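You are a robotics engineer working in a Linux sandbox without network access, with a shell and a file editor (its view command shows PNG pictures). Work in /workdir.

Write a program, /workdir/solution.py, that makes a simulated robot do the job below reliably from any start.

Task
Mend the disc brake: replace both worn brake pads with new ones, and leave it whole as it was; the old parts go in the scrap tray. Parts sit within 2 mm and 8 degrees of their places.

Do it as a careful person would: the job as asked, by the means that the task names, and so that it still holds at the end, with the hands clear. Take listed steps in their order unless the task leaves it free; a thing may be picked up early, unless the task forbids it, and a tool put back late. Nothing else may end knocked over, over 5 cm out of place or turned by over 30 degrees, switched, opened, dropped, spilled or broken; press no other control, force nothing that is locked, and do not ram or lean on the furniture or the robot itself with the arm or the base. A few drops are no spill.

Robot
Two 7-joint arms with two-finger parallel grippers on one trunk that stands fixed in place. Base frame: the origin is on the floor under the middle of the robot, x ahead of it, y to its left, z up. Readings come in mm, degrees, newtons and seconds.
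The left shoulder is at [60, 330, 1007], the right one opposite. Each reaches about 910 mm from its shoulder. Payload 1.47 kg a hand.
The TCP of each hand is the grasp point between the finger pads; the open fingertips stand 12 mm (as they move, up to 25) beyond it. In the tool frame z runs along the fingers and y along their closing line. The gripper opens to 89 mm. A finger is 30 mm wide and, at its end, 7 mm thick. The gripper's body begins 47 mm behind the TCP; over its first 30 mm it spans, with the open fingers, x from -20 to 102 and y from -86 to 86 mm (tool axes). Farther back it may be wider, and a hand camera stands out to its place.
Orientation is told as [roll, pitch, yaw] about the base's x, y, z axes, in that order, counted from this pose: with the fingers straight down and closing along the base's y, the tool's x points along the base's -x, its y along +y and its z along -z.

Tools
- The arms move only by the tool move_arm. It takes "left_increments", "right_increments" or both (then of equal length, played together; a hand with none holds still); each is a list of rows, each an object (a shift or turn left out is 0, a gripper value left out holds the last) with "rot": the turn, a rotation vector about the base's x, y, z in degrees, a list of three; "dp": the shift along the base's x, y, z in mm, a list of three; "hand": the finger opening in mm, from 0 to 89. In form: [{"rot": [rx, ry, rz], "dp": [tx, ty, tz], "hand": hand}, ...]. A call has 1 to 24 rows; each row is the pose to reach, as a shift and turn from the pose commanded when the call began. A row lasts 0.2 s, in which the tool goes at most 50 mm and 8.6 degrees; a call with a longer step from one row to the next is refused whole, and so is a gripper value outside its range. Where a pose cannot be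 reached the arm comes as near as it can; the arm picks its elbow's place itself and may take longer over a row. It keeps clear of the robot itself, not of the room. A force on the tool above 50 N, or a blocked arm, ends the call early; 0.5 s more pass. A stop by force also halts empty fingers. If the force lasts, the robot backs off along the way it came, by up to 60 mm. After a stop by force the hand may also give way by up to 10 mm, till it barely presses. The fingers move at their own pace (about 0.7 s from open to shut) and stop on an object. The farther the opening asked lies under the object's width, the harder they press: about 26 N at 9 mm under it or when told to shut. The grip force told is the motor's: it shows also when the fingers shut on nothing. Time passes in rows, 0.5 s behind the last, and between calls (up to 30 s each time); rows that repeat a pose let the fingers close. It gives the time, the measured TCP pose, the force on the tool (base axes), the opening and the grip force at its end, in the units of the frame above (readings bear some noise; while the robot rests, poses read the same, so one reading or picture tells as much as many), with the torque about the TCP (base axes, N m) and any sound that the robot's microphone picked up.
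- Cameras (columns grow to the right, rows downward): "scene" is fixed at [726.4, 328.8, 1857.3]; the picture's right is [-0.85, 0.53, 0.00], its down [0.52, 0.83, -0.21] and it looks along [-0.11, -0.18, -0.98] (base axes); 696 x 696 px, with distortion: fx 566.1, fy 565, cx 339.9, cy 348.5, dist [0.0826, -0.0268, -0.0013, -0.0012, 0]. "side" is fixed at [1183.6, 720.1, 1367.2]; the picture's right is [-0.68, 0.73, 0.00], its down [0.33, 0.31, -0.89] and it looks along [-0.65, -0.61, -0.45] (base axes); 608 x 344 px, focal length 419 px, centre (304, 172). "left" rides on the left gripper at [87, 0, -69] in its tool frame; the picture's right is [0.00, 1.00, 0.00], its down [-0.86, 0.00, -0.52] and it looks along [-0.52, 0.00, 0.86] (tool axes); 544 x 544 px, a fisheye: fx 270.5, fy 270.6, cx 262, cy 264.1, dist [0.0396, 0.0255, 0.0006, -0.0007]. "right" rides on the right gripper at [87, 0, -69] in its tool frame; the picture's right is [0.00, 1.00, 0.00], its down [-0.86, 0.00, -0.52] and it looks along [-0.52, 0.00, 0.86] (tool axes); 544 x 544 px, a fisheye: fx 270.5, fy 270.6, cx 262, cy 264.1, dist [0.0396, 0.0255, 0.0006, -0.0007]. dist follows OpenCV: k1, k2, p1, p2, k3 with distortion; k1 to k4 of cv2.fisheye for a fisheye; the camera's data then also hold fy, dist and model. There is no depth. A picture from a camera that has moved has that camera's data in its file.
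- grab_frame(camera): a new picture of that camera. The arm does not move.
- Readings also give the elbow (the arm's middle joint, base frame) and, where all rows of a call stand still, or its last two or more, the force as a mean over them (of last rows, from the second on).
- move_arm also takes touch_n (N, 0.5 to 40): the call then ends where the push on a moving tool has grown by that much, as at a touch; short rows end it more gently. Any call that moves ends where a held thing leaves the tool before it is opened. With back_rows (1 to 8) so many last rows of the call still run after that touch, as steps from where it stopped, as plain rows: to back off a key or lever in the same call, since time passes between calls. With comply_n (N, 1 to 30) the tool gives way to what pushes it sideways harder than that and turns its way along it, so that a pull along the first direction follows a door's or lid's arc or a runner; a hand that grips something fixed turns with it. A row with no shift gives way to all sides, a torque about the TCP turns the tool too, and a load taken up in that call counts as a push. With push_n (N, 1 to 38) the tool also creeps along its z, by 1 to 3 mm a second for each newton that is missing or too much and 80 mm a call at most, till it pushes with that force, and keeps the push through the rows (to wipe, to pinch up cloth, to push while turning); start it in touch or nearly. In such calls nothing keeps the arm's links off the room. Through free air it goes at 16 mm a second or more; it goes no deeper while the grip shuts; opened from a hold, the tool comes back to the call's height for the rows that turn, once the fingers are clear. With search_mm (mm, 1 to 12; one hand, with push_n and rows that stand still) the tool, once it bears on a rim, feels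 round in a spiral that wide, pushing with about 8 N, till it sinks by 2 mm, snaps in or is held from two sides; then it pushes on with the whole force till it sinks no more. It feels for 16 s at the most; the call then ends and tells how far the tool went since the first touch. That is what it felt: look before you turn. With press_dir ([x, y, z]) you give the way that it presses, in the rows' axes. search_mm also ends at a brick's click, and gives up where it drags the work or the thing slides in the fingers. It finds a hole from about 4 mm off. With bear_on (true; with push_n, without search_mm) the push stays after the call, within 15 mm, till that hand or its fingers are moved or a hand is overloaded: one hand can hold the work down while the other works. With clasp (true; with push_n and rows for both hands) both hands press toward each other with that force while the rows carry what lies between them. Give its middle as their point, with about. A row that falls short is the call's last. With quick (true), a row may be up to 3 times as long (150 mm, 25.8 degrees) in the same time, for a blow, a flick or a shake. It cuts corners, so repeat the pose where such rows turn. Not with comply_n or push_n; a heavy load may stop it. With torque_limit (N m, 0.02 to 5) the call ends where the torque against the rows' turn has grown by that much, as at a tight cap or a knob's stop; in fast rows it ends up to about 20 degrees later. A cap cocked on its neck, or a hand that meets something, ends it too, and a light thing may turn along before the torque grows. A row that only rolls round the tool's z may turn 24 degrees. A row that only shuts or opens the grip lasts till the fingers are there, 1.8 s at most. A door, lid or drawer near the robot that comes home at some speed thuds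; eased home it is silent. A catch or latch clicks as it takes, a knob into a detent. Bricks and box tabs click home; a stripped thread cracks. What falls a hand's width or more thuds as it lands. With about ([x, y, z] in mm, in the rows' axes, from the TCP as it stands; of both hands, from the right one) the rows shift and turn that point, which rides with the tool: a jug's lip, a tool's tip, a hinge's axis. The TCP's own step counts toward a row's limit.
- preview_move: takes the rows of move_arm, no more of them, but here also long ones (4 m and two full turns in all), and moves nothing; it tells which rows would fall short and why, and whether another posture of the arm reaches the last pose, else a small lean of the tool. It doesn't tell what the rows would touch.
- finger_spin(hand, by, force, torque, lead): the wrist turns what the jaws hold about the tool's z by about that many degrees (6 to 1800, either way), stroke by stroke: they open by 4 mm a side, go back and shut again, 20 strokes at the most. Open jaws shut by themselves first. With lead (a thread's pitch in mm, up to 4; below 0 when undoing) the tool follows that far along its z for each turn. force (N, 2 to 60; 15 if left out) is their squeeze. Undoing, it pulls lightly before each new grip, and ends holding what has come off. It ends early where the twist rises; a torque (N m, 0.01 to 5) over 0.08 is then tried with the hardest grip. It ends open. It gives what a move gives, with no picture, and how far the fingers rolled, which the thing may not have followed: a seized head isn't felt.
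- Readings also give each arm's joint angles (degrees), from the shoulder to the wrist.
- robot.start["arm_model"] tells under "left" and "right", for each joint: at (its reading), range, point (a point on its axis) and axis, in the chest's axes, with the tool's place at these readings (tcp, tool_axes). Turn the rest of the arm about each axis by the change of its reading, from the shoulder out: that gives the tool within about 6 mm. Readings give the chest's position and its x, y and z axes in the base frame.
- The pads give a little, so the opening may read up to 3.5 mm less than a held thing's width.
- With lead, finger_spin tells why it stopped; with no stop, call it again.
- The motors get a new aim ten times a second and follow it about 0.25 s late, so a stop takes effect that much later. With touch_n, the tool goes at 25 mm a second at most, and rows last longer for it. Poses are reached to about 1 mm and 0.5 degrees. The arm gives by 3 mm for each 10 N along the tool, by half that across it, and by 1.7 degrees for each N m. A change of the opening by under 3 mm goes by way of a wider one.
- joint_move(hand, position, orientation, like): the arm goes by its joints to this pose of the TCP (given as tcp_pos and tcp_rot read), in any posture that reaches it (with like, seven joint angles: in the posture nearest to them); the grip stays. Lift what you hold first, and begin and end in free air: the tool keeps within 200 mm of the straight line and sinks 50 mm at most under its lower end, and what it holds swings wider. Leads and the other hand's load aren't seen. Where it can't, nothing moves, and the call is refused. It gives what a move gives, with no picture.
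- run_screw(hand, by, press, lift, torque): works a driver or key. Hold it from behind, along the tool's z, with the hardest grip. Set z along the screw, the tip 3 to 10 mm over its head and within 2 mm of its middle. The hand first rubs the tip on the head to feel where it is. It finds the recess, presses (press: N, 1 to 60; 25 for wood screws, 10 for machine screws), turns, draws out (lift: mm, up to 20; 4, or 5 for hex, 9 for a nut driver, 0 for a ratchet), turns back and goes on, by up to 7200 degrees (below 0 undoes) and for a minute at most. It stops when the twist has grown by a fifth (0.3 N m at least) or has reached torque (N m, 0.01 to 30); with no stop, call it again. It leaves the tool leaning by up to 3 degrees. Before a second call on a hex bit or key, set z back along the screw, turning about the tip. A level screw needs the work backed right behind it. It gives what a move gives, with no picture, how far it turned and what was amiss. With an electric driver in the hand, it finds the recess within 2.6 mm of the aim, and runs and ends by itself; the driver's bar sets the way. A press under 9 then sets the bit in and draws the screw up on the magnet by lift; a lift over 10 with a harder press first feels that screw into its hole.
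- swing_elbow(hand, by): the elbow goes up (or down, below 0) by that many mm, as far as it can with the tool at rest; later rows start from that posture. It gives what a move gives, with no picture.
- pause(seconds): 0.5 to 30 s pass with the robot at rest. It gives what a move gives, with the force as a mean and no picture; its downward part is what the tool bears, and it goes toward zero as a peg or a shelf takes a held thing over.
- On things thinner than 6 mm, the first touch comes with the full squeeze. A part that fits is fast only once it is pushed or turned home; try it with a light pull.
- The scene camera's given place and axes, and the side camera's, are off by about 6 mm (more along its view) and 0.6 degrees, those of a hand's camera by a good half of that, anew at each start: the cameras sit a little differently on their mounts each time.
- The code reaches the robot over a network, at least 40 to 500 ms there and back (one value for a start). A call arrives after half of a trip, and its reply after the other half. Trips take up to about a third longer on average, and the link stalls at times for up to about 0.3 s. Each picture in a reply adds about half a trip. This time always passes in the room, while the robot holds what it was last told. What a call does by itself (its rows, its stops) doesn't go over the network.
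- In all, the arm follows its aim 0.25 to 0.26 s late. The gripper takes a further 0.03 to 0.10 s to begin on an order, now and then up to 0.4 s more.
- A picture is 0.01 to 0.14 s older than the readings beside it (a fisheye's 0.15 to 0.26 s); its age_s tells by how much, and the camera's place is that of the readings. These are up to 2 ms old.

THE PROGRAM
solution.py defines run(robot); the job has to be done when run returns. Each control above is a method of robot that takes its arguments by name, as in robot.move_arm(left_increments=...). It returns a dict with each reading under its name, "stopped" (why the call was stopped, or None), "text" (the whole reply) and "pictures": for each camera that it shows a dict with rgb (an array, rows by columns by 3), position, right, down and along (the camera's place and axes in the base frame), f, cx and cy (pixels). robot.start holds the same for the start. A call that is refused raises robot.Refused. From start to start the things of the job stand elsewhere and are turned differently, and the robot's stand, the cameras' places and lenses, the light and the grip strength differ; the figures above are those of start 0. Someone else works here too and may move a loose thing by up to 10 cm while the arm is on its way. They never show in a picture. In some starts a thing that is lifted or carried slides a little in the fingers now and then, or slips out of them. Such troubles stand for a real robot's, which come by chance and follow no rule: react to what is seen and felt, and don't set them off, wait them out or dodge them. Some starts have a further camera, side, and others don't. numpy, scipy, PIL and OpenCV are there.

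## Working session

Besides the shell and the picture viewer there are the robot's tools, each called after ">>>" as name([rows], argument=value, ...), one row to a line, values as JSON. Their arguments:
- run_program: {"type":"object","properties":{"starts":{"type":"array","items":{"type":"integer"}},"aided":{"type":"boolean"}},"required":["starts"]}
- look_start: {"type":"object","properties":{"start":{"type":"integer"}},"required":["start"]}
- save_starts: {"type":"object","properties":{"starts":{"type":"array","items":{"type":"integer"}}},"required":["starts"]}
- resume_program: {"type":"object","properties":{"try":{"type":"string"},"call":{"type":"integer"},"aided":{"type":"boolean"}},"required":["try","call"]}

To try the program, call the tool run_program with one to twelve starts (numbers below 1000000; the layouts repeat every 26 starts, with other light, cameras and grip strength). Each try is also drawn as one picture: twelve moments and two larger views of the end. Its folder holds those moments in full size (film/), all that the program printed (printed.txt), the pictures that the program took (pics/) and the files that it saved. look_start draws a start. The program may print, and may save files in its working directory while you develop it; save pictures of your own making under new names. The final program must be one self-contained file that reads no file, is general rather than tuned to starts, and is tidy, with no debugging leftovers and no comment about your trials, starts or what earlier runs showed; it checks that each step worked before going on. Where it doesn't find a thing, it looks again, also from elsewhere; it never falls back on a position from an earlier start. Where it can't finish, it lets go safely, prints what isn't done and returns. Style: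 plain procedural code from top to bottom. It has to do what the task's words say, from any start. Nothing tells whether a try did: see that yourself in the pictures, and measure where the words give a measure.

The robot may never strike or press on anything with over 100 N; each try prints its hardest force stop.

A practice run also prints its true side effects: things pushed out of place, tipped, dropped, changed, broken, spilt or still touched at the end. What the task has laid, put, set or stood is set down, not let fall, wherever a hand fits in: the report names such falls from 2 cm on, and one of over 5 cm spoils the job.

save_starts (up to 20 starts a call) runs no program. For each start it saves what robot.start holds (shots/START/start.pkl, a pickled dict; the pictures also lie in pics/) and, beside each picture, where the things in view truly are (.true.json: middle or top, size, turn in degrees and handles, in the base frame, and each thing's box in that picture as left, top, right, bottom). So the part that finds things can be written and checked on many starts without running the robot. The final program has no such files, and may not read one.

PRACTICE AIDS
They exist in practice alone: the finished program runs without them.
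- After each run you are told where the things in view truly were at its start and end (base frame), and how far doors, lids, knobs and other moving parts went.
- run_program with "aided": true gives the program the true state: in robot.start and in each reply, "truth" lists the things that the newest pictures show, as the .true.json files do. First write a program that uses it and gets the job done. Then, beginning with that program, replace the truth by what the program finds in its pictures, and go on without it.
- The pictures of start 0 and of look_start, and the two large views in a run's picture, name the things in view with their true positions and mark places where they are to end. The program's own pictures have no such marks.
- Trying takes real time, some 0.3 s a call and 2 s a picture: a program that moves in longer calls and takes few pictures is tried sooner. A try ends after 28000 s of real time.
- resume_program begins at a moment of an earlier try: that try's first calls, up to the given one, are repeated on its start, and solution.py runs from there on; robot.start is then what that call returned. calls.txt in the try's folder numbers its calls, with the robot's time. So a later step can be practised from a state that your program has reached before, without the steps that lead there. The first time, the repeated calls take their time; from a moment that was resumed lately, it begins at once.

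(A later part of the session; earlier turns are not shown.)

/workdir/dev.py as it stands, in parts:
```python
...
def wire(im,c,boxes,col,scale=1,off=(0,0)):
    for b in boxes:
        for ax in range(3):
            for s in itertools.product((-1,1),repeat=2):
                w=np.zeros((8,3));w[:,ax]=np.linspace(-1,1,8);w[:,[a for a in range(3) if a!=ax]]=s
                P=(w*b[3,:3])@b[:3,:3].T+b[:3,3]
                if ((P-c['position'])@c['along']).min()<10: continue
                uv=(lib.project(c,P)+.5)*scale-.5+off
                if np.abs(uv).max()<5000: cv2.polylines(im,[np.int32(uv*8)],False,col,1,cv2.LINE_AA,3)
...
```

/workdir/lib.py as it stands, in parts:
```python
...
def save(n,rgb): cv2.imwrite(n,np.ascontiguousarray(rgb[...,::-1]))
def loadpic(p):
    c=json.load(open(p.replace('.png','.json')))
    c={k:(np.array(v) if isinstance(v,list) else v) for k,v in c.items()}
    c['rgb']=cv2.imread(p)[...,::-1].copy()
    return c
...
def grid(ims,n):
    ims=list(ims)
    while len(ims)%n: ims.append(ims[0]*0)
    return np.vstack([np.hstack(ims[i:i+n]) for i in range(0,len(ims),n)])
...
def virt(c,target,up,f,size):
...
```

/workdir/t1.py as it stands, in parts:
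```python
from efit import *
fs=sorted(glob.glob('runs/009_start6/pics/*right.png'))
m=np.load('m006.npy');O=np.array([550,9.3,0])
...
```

```bash
cd /workdir; sed -i '1d' src/d_move.py; sed -i '1i\\' src/c_arm.py; ./mk.sh; python3 - <<'E'
import re
s=open('/workdir/main.py').read()
print([m.group(0).count('\n') for m in re.finditer(r'\n+# -{20}',s)], '\n\n\n\n' in s)
E
cp main.py solution.py; python3 -c "import solution"; rm -rf src_034; cp -r src src_034; OMP_NUM_THREADS=1 timeout 500 python3 dry.py 10 | tail -15
```

```text
[3, 3, 3, 3, 3, 3, 3, 3, 3, 3, 3] False
The brake has its new pads, and the worn ones are in the scrap tray.
== 10 right n 11 21s
  pin -> rack right g0 th0f b3 a10 [-133. -125.   22.] x[ 1. -0.  0.] z[0. 0. 1.] cpu0
  spacer -> rack right g0 th0f b4 a0 [   5. -125.    8.] x[ 1. -0.  0.] z[0. 0. 1.] cpu1
  first worn pad -> tray right g0 th30f b8 a-7 [-115.  177.    4.] x[0.  0.5 0.9] z[-0.  -0.9  0.5] cpu3
  second worn pad -> tray right g0 th30f b8 a-0 [-96. 102.   4.] x[ 0.5 -0.5  0.7] z[-0.5  0.5  0.7] cpu3
  first new pad -> bench right g2 th90f b4 a3 [  95. -131.    4.] x[ 0.  -0.1  1. ] z[ 0.1 -1.  -0.1] cpu9
  first new pad -> rack right g0 th45f b4 a-10 [ -84. -125.    8.] x[-1.  0.  0.] z[0. 0. 1.] cpu0
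  first new pad -> brake right g0 th0f b8 a0 [ 4.  0. 70.] x[1. 0. 0.] z[0. 0. 1.] cpu2
  second new pad -> rack left g0 th45f b2 a-10 [ -84. -125.    8.] x[-1.  0.  0.] z[0. 0. 1.] cpu0
  second new pad -> brake left g0 th0 b13 a7 [-4.  0. 70.] x[-1.  0.  0.] z[0. 0. 1.] cpu1
  spacer -> brake left g0 th0f b4 a0 [-0.  0. 74.] x[1. 0. 0.] z[0. 0. 1.] cpu1
  pin -> brake left g0 th0f b3 a10 [-18.   0.  95.] x[1. 0. 0.] z[0. 0. 1.] cpu0
```

>>> run_program(starts=[164,165,166,167,168,169,170,171,172,173,174,175])

```text
start 164: the program ran to its end; ended at 644 s after 353 calls; force stops 0; side effects: none; picture: runs/034_start164/film.png
truly, at the start (base frame, mm): pad spacer middle [550.0, -190.0, 920.0], turned -90.0 degrees; new brake pad middle [584.0, -235.0, 833.0], turned -79.0 degrees; new brake pad middle [458.0, -146.0, 827.0], turned -61.0 degrees; pad pin middle [544.0, -190.0, 915.0], turned -90.0 degrees; worn brake pad middle [560.0, -190.0, 911.0], turned -90.0 degrees; worn brake pad middle [540.0, -190.0, 911.0], turned 90.0 degrees; scrap top [636.0, -144.0, 824.0], turned 87.0 degrees; leaflet middle [527.0, 163.0, 953.0], turned -84.0 degrees; scrap tray middle [636.0, -144.0, 835.0], turned 87.0 degrees
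truly, at the end (base frame, mm): pad spacer middle [550.0, -190.0, 920.0], turned -90.0 degrees; new brake pad middle [541.0, -190.0, 911.0], turned 90.0 degrees; new brake pad middle [559.0, -190.0, 911.0], turned -90.0 degrees; pad pin middle [544.0, -190.0, 915.0], turned -90.0 degrees; worn brake pad middle [638.0, -120.0, 830.0], turned -6.0 degrees; worn brake pad middle [631.0, -169.0, 830.0], turned 138.0 degrees; scrap top [636.0, -144.0, 824.0], turned 87.0 degrees
truly, parts that move: spray bottle trigger turns from 0 (shut) to 20 (open) degrees: -0 at the start, -0 to -0 on the way, -0 at the end; sliding jaw slides from 0 (shut) to 125 (open) mm: 0 at the start, 0 to 0 on the way, 0 at the end
The brake has its new pads, and the worn ones are in the scrap tray.

start 165: the program ran to its end; ended at 568 s after 310 calls; force stops 0; side effects: none; picture: runs/034_start165/film.png
truly, at the start (base frame, mm): pad spacer middle [650.0, 10.0, 920.0], turned -90.0 degrees; new brake pad middle [487.0, -136.0, 833.0], turned -131.0 degrees; new brake pad middle [543.0, 4.0, 827.0], turned -90.0 degrees; pad pin middle [644.0, 10.0, 915.0], turned -90.0 degrees; worn brake pad middle [660.0, 10.0, 911.0], turned -90.0 degrees; worn brake pad middle [640.0, 10.0, 911.0], turned 90.0 degrees; scrap top [535.0, 145.0, 824.0], turned -90.0 degrees; scrap tray middle [535.0, 145.0, 835.0], turned -90.0 degrees
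truly, at the end (base frame, mm): pad spacer middle [650.0, 10.0, 920.0], turned -90.0 degrees; new brake pad middle [659.0, 10.0, 911.0], turned -90.0 degrees; new brake pad middle [641.0, 10.0, 911.0], turned 90.0 degrees; pad pin middle [645.0, 10.0, 915.0], turned -91.0 degrees; worn brake pad middle [535.0, 176.0, 827.0], turned 180.0 degrees; worn brake pad middle [536.0, 116.0, 830.0], turned -2.0 degrees; scrap top [535.0, 145.0, 824.0], turned -90.0 degrees
truly, parts that move: spray bottle trigger turns from 0 (shut) to 20 (open) degrees: -0 at the start, -0 to -0 on the way, -0 at the end; sliding jaw slides from 0 (shut) to 125 (open) mm: 0 at the start, 0 to 0 on the way, 0 at the end
Setback: the second worn pad has slid in the fingers
The brake has its new pads, and the worn ones are in the scrap tray.

start 166: the program ran to its end; ended at 998 s after 543 calls; force stops 0; side effects: none; picture: runs/034_start166/film.png
truly, at the start (base frame, mm): pad spacer middle [537.0, -99.0, 920.0], turned -135.0 degrees; new brake pad middle [470.0, -137.0, 835.0], turned 56.0 degrees; new brake pad middle [473.0, -9.0, 827.0], turned 129.0 degrees; pad pin middle [533.0, -95.0, 915.0], turned -135.0 degrees; worn brake pad middle [544.0, -106.0, 911.0], turned -135.0 degrees; worn brake pad middle [531.0, -92.0, 911.0], turned 45.0 degrees; scrap top [552.0, 78.0, 824.0], turned -135.0 degrees; scrap tray middle [552.0, 78.0, 835.0], turned -135.0 degrees; spray bottle trigger middle [574.0, -388.0, 1000.0], turned to -0.0 degrees (shut 0.0, open 20.0); spray bottle middle [587.0, -361.0, 932.0], turned 65.0 degrees
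truly, at the end (base frame, mm): pad spacer middle [538.0, -99.0, 920.0], turned -135.0 degrees; new brake pad middle [531.0, -92.0, 911.0], turned 45.0 degrees; new brake pad middle [544.0, -105.0, 911.0], turned -135.0 degrees; pad pin middle [534.0, -95.0, 915.0], turned -135.0 degrees; worn brake pad middle [572.0, 100.0, 830.0], turned -49.0 degrees; worn brake pad middle [532.0, 69.0, 830.0], turned 91.0 degrees; scrap top [552.0, 78.0, 824.0], turned -135.0 degrees; spray bottle trigger middle [574.0, -388.0, 1000.0], turned to -0.0 degrees (shut 0.0, open 20.0); spray bottle middle [587.0, -361.0, 932.0], turned 65.0 degrees
truly, parts that move: spray bottle trigger turns from 0 (shut) to 20 (open) degrees: -0 at the start, -0 to -0 on the way, -0 at the end; sliding jaw slides from 0 (shut) to 125 (open) mm: 0 at the start, 0 to 0 on the way, 0 at the end
Setback: the second worn pad has slid in the fingers
Setback: the first new pad did not go into its place
Setback: the first new pad did not go into its place
Setback: the first new pad did not go into its place
The brake has its new pads, and the worn ones are in the scrap tray.

start 167: the program ran to its end; ended at 837 s after 382 calls; force stops 0; side effects: none; picture: runs/034_start167/film.png
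truly, at the start (base frame, mm): pad spacer middle [660.0, -100.0, 920.0], turned 180.0 degrees; new brake pad middle [483.0, -62.0, 833.0], turned -70.0 degrees; new brake pad middle [539.0, -140.0, 831.0], turned -75.0 degrees; pad pin middle [660.0, -95.0, 915.0], turned 180.0 degrees; worn brake pad middle [660.0, -110.0, 911.0], turned 180.0 degrees; worn brake pad middle [660.0, -91.0, 911.0], turned 0.0 degrees; scrap top [677.0, 10.0, 824.0], turned -80.0 degrees; spray bottle trigger middle [481.0, -331.0, 1000.0], turned to -0.0 degrees (shut 0.0, open 20.0); spray bottle middle [510.0, -320.0, 932.0], turned 20.0 degrees; parts brush middle [560.0, -460.0, 837.0], turned -170.0 degrees
truly, at the end (base frame, mm): pad spacer middle [661.0, -101.0, 920.0], turned -180.0 degrees; new brake pad middle [660.0, -109.0, 911.0], turned 180.0 degrees; new brake pad middle [660.0, -91.0, 911.0], turned 0.0 degrees; pad pin middle [660.0, -95.0, 915.0], turned -180.0 degrees; worn brake pad middle [688.0, -9.0, 830.0], turned -124.0 degrees; worn brake pad middle [672.0, 39.0, 827.0], turned -172.0 degrees; scrap top [677.0, 10.0, 824.0], turned -80.0 degrees; spray bottle trigger middle [481.0, -331.0, 1000.0], turned to -0.0 degrees (shut 0.0, open 20.0); spray bottle middle [510.0, -320.0, 932.0], turned 20.0 degrees; parts brush middle [560.0, -460.0, 837.0], turned -170.0 degrees
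truly, parts that move: spray bottle trigger turns from 0 (shut) to 20 (open) degrees: -0 at the start, -0 to -0 on the way, -0 at the end; sliding jaw slides from 0 (shut) to 125 (open) mm: 0 at the start, 0 to 0 on the way, 0 at the end
The brake has its new pads, and the worn ones are in the scrap tray.

start 168: the program ran to its end; ended at 668 s after 356 calls; force stops 0; side effects: none; picture: runs/034_start168/film.png
truly, at the start (base frame, mm): pad spacer middle [650.0, 10.0, 920.0], turned -90.0 degrees; new brake pad middle [740.0, -105.0, 827.0], turned -95.0 degrees; new brake pad middle [621.0, 117.0, 827.0], turned -108.0 degrees; pad pin middle [644.0, 10.0, 915.0], turned -90.0 degrees; worn brake pad middle [660.0, 10.0, 911.0], turned -90.0 degrees; worn brake pad middle [640.0, 10.0, 911.0], turned 90.0 degrees; scrap top [513.0, -7.0, 824.0], turned 172.0 degrees; scrap tray middle [513.0, -7.0, 835.0], turned 172.0 degrees
truly, at the end (base frame, mm): pad spacer middle [650.0, 9.0, 920.0], turned -90.0 degrees; new brake pad middle [641.0, 10.0, 911.0], turned 90.0 degrees; new brake pad middle [659.0, 10.0, 911.0], turned -90.0 degrees; pad pin middle [645.0, 10.0, 915.0], turned -90.0 degrees; worn brake pad middle [543.0, -12.0, 827.0], turned 82.0 degrees; worn brake pad middle [488.0, -4.0, 830.0], turned 82.0 degrees; scrap top [513.0, -7.0, 824.0], turned 173.0 degrees
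truly, parts that move: spray bottle trigger turns from 0 (shut) to 20 (open) degrees: -0 at the start, -0 to -0 on the way, -0 at the end; sliding jaw slides from 0 (shut) to 125 (open) mm: 0 at the start, 0 to 0 on the way, 0 at the end
The brake has its new pads, and the worn ones are in the scrap tray.

start 169: the program ran to its end; ended at 813 s after 438 calls; force stops 0; side effects: none; picture: runs/034_start169/film.png
truly, at the start (base frame, mm): pad spacer middle [500.0, -40.0, 920.0], turned -90.0 degrees; new brake pad middle [373.0, -8.0, 827.0], turned -179.0 degrees; new brake pad middle [539.0, -118.0, 831.0], turned 164.0 degrees; pad pin middle [494.0, -40.0, 915.0], turned -90.0 degrees; worn brake pad middle [510.0, -40.0, 911.0], turned -90.0 degrees; worn brake pad middle [490.0, -40.0, 911.0], turned 90.0 degrees; scrap top [385.0, 95.0, 824.0], turned -90.0 degrees; scrap tray middle [385.0, 95.0, 835.0], turned -90.0 degrees; leaflet middle [537.0, 301.0, 953.0], turned -87.0 degrees; spray bottle trigger middle [730.0, -219.0, 1000.0], turned to -0.0 degrees (shut 0.0, open 20.0); spray bottle middle [720.0, -190.0, 932.0], turned 110.0 degrees
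truly, at the end (base frame, mm): pad spacer middle [500.0, -40.0, 920.0], turned -90.0 degrees; new brake pad middle [509.0, -40.0, 911.0], turned -90.0 degrees; new brake pad middle [491.0, -40.0, 911.0], turned 90.0 degrees; pad pin middle [494.0, -40.0, 915.0], turned -90.0 degrees; worn brake pad middle [383.0, 126.0, 830.0], turned 0.0 degrees; worn brake pad middle [386.0, 73.0, 830.0], turned -178.0 degrees; scrap top [385.0, 95.0, 824.0], turned -90.0 degrees; leaflet middle [537.0, 301.0, 953.0], turned -87.0 degrees
truly, parts that move: spray bottle trigger turns from 0 (shut) to 20 (open) degrees: -0 at the start, -0 to -0 on the way, -0 at the end; sliding jaw slides from 0 (shut) to 125 (open) mm: 0 at the start, 0 to 0 on the way, 0 at the end
Setback: the right arm was stopped on its way: stopped (right hand): the held thing left the tool; the commanded pose is now the measured one
The brake has its new pads, and the worn ones are in the scrap tray.

start 170: the program ran to its end; ended at 777 s after 423 calls; force stops 0; side effects: none; picture: runs/034_start170/film.png
truly, at the start (base frame, mm): pad spacer middle [600.0, -40.0, 920.0], turned -90.0 degrees; new brake pad middle [572.0, 43.0, 831.0], turned 165.0 degrees; new brake pad middle [539.0, -129.0, 831.0], turned -66.0 degrees; pad pin middle [594.0, -40.0, 915.0], turned -90.0 degrees; worn brake pad middle [610.0, -40.0, 911.0], turned -90.0 degrees; worn brake pad middle [590.0, -40.0, 911.0], turned 90.0 degrees; scrap top [485.0, 95.0, 824.0], turned -90.0 degrees; scrap tray middle [485.0, 95.0, 835.0], turned -90.0 degrees
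truly, at the end (base frame, mm): pad spacer middle [600.0, -40.0, 920.0], turned -90.0 degrees; new brake pad middle [609.0, -40.0, 911.0], turned -90.0 degrees; new brake pad middle [591.0, -40.0, 911.0], turned 90.0 degrees; pad pin middle [595.0, -40.0, 915.0], turned -90.0 degrees; worn brake pad middle [484.0, 126.0, 827.0], turned 180.0 degrees; worn brake pad middle [485.0, 74.0, 830.0], turned -180.0 degrees; scrap top [485.0, 95.0, 824.0], turned -90.0 degrees
truly, parts that move: spray bottle trigger turns from 0 (shut) to 20 (open) degrees: -0 at the start, -0 to -0 on the way, -0 at the end; sliding jaw slides from 0 (shut) to 125 (open) mm: 0 at the start, 0 to 0 on the way, 0 at the end
The brake has its new pads, and the worn ones are in the scrap tray.

start 171: the program ran to its end; ended at 772 s after 422 calls; force stops 0; side effects: none; picture: runs/034_start171/film.png
truly, at the start (base frame, mm): pad spacer middle [450.0, 10.0, 920.0], turned -90.0 degrees; new brake pad middle [434.0, 137.0, 827.0], turned -39.0 degrees; new brake pad middle [528.0, -110.0, 827.0], turned 26.0 degrees; pad pin middle [444.0, 10.0, 915.0], turned -90.0 degrees; worn brake pad middle [460.0, 10.0, 911.0], turned -90.0 degrees; worn brake pad middle [440.0, 10.0, 911.0], turned 90.0 degrees; scrap top [335.0, 145.0, 824.0], turned -90.0 degrees; spray bottle trigger middle [680.0, -169.0, 1000.0], turned to -0.0 degrees (shut 0.0, open 20.0); spray bottle middle [670.0, -140.0, 932.0], turned 110.0 degrees; scrap tray middle [335.0, 145.0, 835.0], turned -90.0 degrees; leaflet middle [423.0, 416.0, 953.0], turned -76.0 degrees
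truly, at the end (base frame, mm): pad spacer middle [450.0, 9.0, 920.0], turned -90.0 degrees; new brake pad middle [459.0, 10.0, 911.0], turned -90.0 degrees; new brake pad middle [441.0, 10.0, 911.0], turned 90.0 degrees; pad pin middle [445.0, 10.0, 915.0], turned -90.0 degrees; worn brake pad middle [335.0, 176.0, 830.0], turned 0.0 degrees; worn brake pad middle [335.0, 124.0, 830.0], turned -180.0 degrees; scrap top [335.0, 145.0, 824.0], turned -90.0 degrees; leaflet middle [423.0, 416.0, 953.0], turned -76.0 degrees
truly, parts that move: spray bottle trigger turns from 0 (shut) to 20 (open) degrees: -0 at the start, -0 to -0 on the way, -0 at the end; sliding jaw slides from 0 (shut) to 125 (open) mm: 0 at the start, 0 to 0 on the way, 0 at the end
Setback: the second new pad has slid in the fingers
The brake has its new pads, and the worn ones are in the scrap tray.

start 172: the program ran to its end; ended at 729 s after 408 calls; force stops 0; side effects: none; picture: runs/034_start172/film.png
truly, at the start (base frame, mm): pad spacer middle [400.0, -40.0, 920.0], turned -90.0 degrees; new brake pad middle [358.0, -102.0, 835.0], turned 15.0 degrees; new brake pad middle [421.0, 61.0, 827.0], turned 3.0 degrees; pad pin middle [394.0, -40.0, 915.0], turned -90.0 degrees; worn brake pad middle [410.0, -40.0, 911.0], turned -90.0 degrees; worn brake pad middle [390.0, -40.0, 911.0], turned 90.0 degrees; scrap top [285.0, 95.0, 824.0], turned -90.0 degrees; spray bottle trigger middle [630.0, -219.0, 1000.0], turned to -0.0 degrees (shut 0.0, open 20.0); scrap tray middle [285.0, 95.0, 835.0], turned -90.0 degrees; leaflet middle [455.0, 340.0, 953.0], turned -84.0 degrees; spray bottle middle [620.0, -190.0, 932.0], turned 110.0 degrees
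truly, at the end (base frame, mm): pad spacer middle [400.0, -41.0, 920.0], turned -90.0 degrees; new brake pad middle [391.0, -40.0, 911.0], turned 90.0 degrees; new brake pad middle [409.0, -40.0, 911.0], turned -90.0 degrees; pad pin middle [395.0, -40.0, 915.0], turned -90.0 degrees; worn brake pad middle [285.0, 126.0, 830.0], turned 0.0 degrees; worn brake pad middle [278.0, 74.0, 830.0], turned 135.0 degrees; scrap top [285.0, 95.0, 824.0], turned -90.0 degrees; leaflet middle [455.0, 340.0, 953.0], turned -84.0 degrees
truly, parts that move: spray bottle trigger turns from 0 (shut) to 20 (open) degrees: -0 at the start, -0 to -0 on the way, -0 at the end; sliding jaw slides from 0 (shut) to 125 (open) mm: 0 at the start, 0 to 0 on the way, 0 at the end
The brake has its new pads, and the worn ones are in the scrap tray.

start 173: the program ran to its end; ended at 786 s after 433 calls; force stops 0; side effects: none; picture: runs/034_start173/film.png
truly, at the start (base frame, mm): pad spacer middle [500.0, -40.0, 920.0], turned -90.0 degrees; new brake pad middle [405.0, -32.0, 827.0], turned 34.0 degrees; new brake pad middle [509.0, -110.0, 835.0], turned -85.0 degrees; pad pin middle [494.0, -40.0, 915.0], turned -90.0 degrees; worn brake pad middle [510.0, -40.0, 911.0], turned -90.0 degrees; worn brake pad middle [490.0, -40.0, 911.0], turned 90.0 degrees; scrap top [385.0, 95.0, 824.0], turned -90.0 degrees; scrap tray middle [385.0, 95.0, 835.0], turned -90.0 degrees; leaflet middle [559.0, 332.0, 953.0], turned -76.0 degrees; spray bottle trigger middle [730.0, -219.0, 1000.0], turned to -0.0 degrees (shut 0.0, open 20.0); spray bottle middle [720.0, -190.0, 932.0], turned 110.0 degrees
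truly, at the end (base frame, mm): pad spacer middle [500.0, -41.0, 920.0], turned -90.0 degrees; new brake pad middle [509.0, -40.0, 911.0], turned -90.0 degrees; new brake pad middle [491.0, -40.0, 911.0], turned 90.0 degrees; pad pin middle [494.0, -40.0, 915.0], turned -90.0 degrees; worn brake pad middle [386.0, 127.0, 830.0], turned 0.0 degrees; worn brake pad middle [385.0, 73.0, 830.0], turned -180.0 degrees; scrap top [386.0, 96.0, 824.0], turned -90.0 degrees; leaflet middle [559.0, 332.0, 953.0], turned -76.0 degrees
truly, parts that move: spray bottle trigger turns from 0 (shut) to 20 (open) degrees: -0 at the start, -0 to -0 on the way, -0 at the end; sliding jaw slides from 0 (shut) to 125 (open) mm: 0 at the start, 0 to 0 on the way, 0 at the end
Setback: the second new pad has slid in the fingers
Setback: the right arm was stopped on its way: stopped (right hand): the held thing left the tool; the commanded pose is now the measured one
The brake has its new pads, and the worn ones are in the scrap tray.

start 174: the program ran to its end; ended at 846 s after 462 calls; force stops 0; side effects: none; picture: runs/034_start174/film.png
truly, at the start (base frame, mm): pad spacer middle [600.0, 60.0, 920.0], turned -90.0 degrees; new brake pad middle [607.0, -3.0, 849.0], turned -64.0 degrees; new brake pad middle [455.0, -130.0, 830.0], turned 123.0 degrees; pad pin middle [594.0, 60.0, 915.0], turned -90.0 degrees; worn brake pad middle [610.0, 60.0, 911.0], turned -90.0 degrees; worn brake pad middle [590.0, 60.0, 911.0], turned 90.0 degrees; scrap top [485.0, 195.0, 824.0], turned -90.0 degrees; scrap tray middle [485.0, 195.0, 835.0], turned -90.0 degrees; leaflet middle [677.0, 379.0, 953.0], turned -81.0 degrees
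truly, at the end (base frame, mm): pad spacer middle [600.0, 60.0, 920.0], turned -90.0 degrees; new brake pad middle [609.0, 60.0, 911.0], turned -90.0 degrees; new brake pad middle [591.0, 60.0, 911.0], turned 90.0 degrees; pad pin middle [595.0, 60.0, 915.0], turned 90.0 degrees; worn brake pad middle [483.0, 225.0, 827.0], turned -178.0 degrees; worn brake pad middle [486.0, 172.0, 830.0], turned -178.0 degrees; scrap top [485.0, 195.0, 824.0], turned -90.0 degrees
truly, parts that move: spray bottle trigger turns from 0 (shut) to 20 (open) degrees: -0 at the start, -0 to -0 on the way, -0 at the end; sliding jaw slides from 0 (shut) to 125 (open) mm: 0 at the start, 0 to 0 on the way, 0 at the end
Setback: the second new pad did not come away in the fingers
Setback: the left arm was stopped on its way: stopped (left hand): the held thing left the tool; the commanded pose is now the measured one
Setback: the pin is no longer where it was
The brake has its new pads, and the worn ones are in the scrap tray.

start 175: the program ran to its end; ended at 665 s after 353 calls; force stops 0; side effects: none; picture: runs/034_start175/film.png
truly, at the start (base frame, mm): pad spacer middle [660.0, -100.0, 920.0], turned 180.0 degrees; new brake pad middle [687.0, 48.0, 827.0], turned 20.0 degrees; new brake pad middle [623.0, -31.0, 827.0], turned 174.0 degrees; pad pin middle [660.0, -95.0, 915.0], turned 180.0 degrees; worn brake pad middle [660.0, -110.0, 911.0], turned 180.0 degrees; worn brake pad middle [660.0, -91.0, 911.0], turned 0.0 degrees; scrap top [795.0, 15.0, 824.0], turned 180.0 degrees; spray bottle trigger middle [481.0, -331.0, 1000.0], turned to -0.0 degrees (shut 0.0, open 20.0); spray bottle middle [510.0, -320.0, 932.0], turned 20.0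 degrees
truly, at the end (base frame, mm): pad spacer middle [660.0, -101.0, 920.0], turned -180.0 degrees; new brake pad middle [660.0, -109.0, 911.0], turned 180.0 degrees; new brake pad middle [660.0, -91.0, 911.0], turned 0.0 degrees; pad pin middle [660.0, -95.0, 915.0], turned -180.0 degrees; worn brake pad middle [826.0, 14.0, 830.0], turned -90.0 degrees; worn brake pad middle [775.0, 15.0, 827.0], turned 91.0 degrees; scrap top [795.0, 15.0, 824.0], turned -180.0 degrees; spray bottle trigger middle [481.0, -331.0, 1000.0], turned to -0.0 degrees (shut 0.0, open 20.0); spray bottle middle [510.0, -320.0, 932.0], turned 20.0 degrees; parts brush middle [560.0, -460.0, 837.0], turned -170.0 degrees
truly, parts that move: spray bottle trigger turns from 0 (shut) to 20 (open) degrees: -0 at the start, -0 to -0 on the way, -0 at the end; sliding jaw slides from 0 (shut) to 125 (open) mm: 0 at the start, 0 to 0 on the way, 0 at the end
The brake has its new pads, and the worn ones are in the scrap tray.
```

```bash
cd /workdir; cmp solution.py main.py && cmp solution.py runs/034_start175/solution.py && echo "solution.py is the file that was run"; for d in runs/034_start*; do echo "== ${d#runs/}"; cat $d/printed.txt | cut -c1-170; done; ls runs/034_start174 runs/034_start174/film
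```

```text
solution.py is the file that was run
== 034_start164
The brake has its new pads, and the worn ones are in the scrap tray.
== 034_start165
Setback: the second worn pad has slid in the fingers
The brake has its new pads, and the worn ones are in the scrap tray.
== 034_start166
Setback: the second worn pad has slid in the fingers
Setback: the first new pad did not go into its place
Setback: the first new pad did not go into its place
Setback: the first new pad did not go into its place
The brake has its new pads, and the worn ones are in the scrap tray.
== 034_start167
The brake has its new pads, and the worn ones are in the scrap tray.
== 034_start168
The brake has its new pads, and the worn ones are in the scrap tray.
== 034_start169
Setback: the right arm was stopped on its way: stopped (right hand): the held thing left the tool; the commanded pose is now the measured one
The brake has its new pads, and the worn ones are in the scrap tray.
== 034_start170
The brake has its new pads, and the worn ones are in the scrap tray.
== 034_start171
Setback: the second new pad has slid in the fingers
The brake has its new pads, and the worn ones are in the scrap tray.
== 034_start172
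The brake has its new pads, and the worn ones are in the scrap tray.
== 034_start173
Setback: the second new pad has slid in the fingers
Setback: the right arm was stopped on its way: stopped (right hand): the held thing left the tool; the commanded pose is now the measured one
The brake has its new pads, and the worn ones are in the scrap tray.
== 034_start174
Setback: the second new pad did not come away in the fingers
Setback: the left arm was stopped on its way: stopped (left hand): the held thing left the tool; the commanded pose is now the measured one
Setback: the pin is no longer where it was
The brake has its new pads, and the worn ones are in the scrap tray.
== 034_start175
The brake has its new pads, and the worn ones are in the scrap tray.
runs/034_start174:
calls.txt
film
film.png
pics
printed.txt
solution.py

runs/034_start174/film:
00_0s.png
01_36s.png
02_58s.png
03_106s.png
04_158s.png
05_199s.png
06_279s.png
07_362s.png
08_500s.png
09_654s.png
10_726s.png
11_846s.png
```

View /workdir/runs/034_start174/film.png

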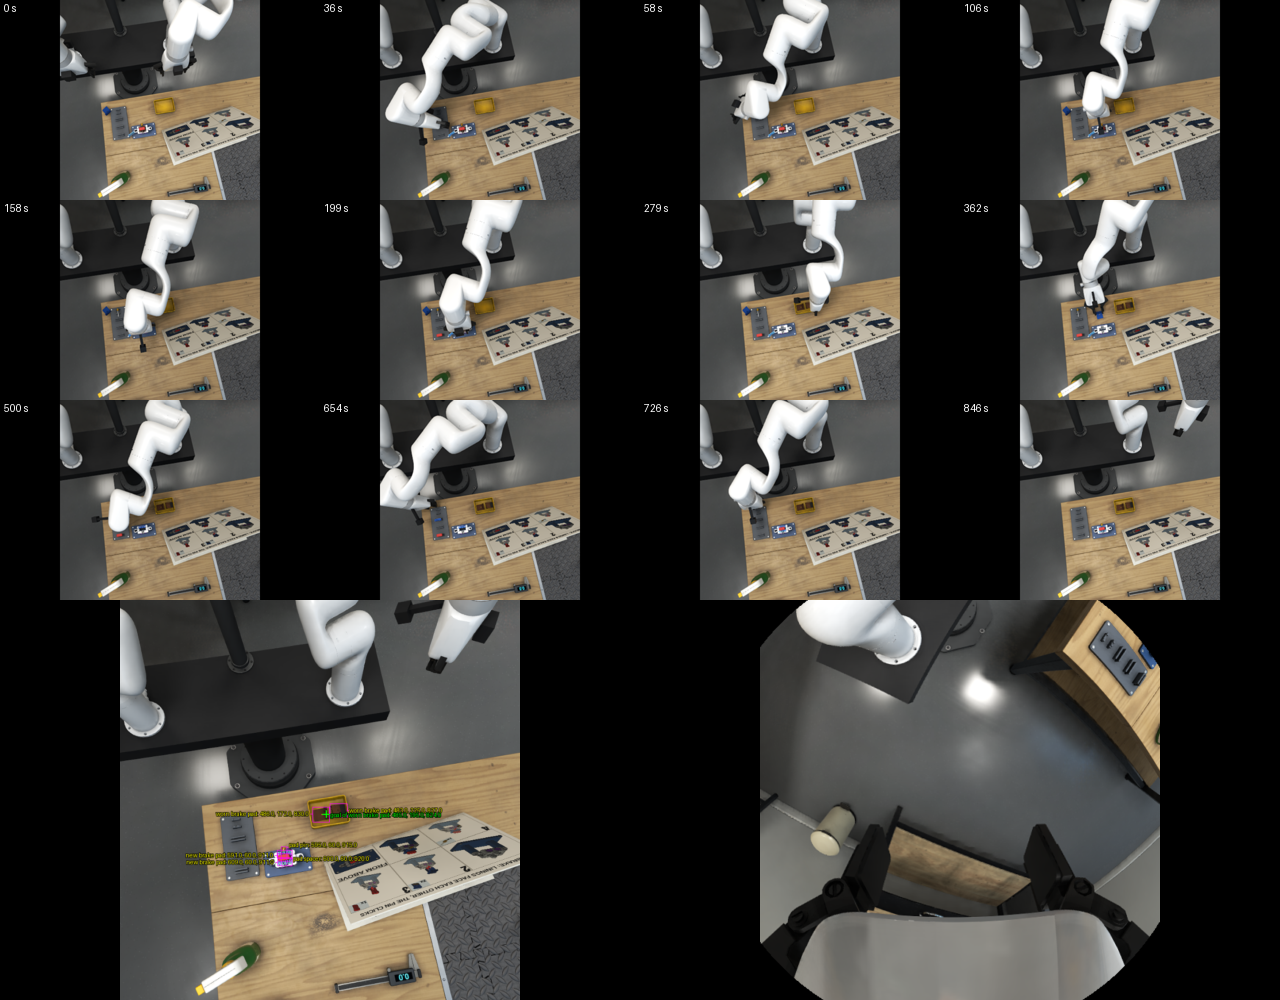

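```bash
cd /workdir; cat > t73.py <<'E'
from dev import *
import json
B={164:(550,-190),165:(650,10),166:(537,-99),167:(660,-100),168:(650,10),169:(500,-40),170:(600,-40),171:(450,10),172:(400,-40),173:(500,-40),174:(600,60),175:(660,-100)}
ims=[]
for s,(x,y) in B.items():
    f=[p for p in sorted(glob.glob(f'runs/034_start{s}/pics/*.png')) if p.endswith(('left.png','right.png'))][-1]
    c=loadpic(f);T=np.array([x,y,918.]);d=np.linalg.norm(c['position']-T)
    w=lib.virt(c,T,-c['down'],320*d/110,(320,320));im=(255*(w['rgb']/255.)**0.7).astype(np.uint8)
    cv2.putText(im,str(s),(3,18),0,0.6,(255,255,255),2,cv2.LINE_AA);ims.append(im)
save('v/a.png',grid(ims,4))
E
OMP_NUM_THREADS=1 python3 t73.py
```

```text
(no output)
```

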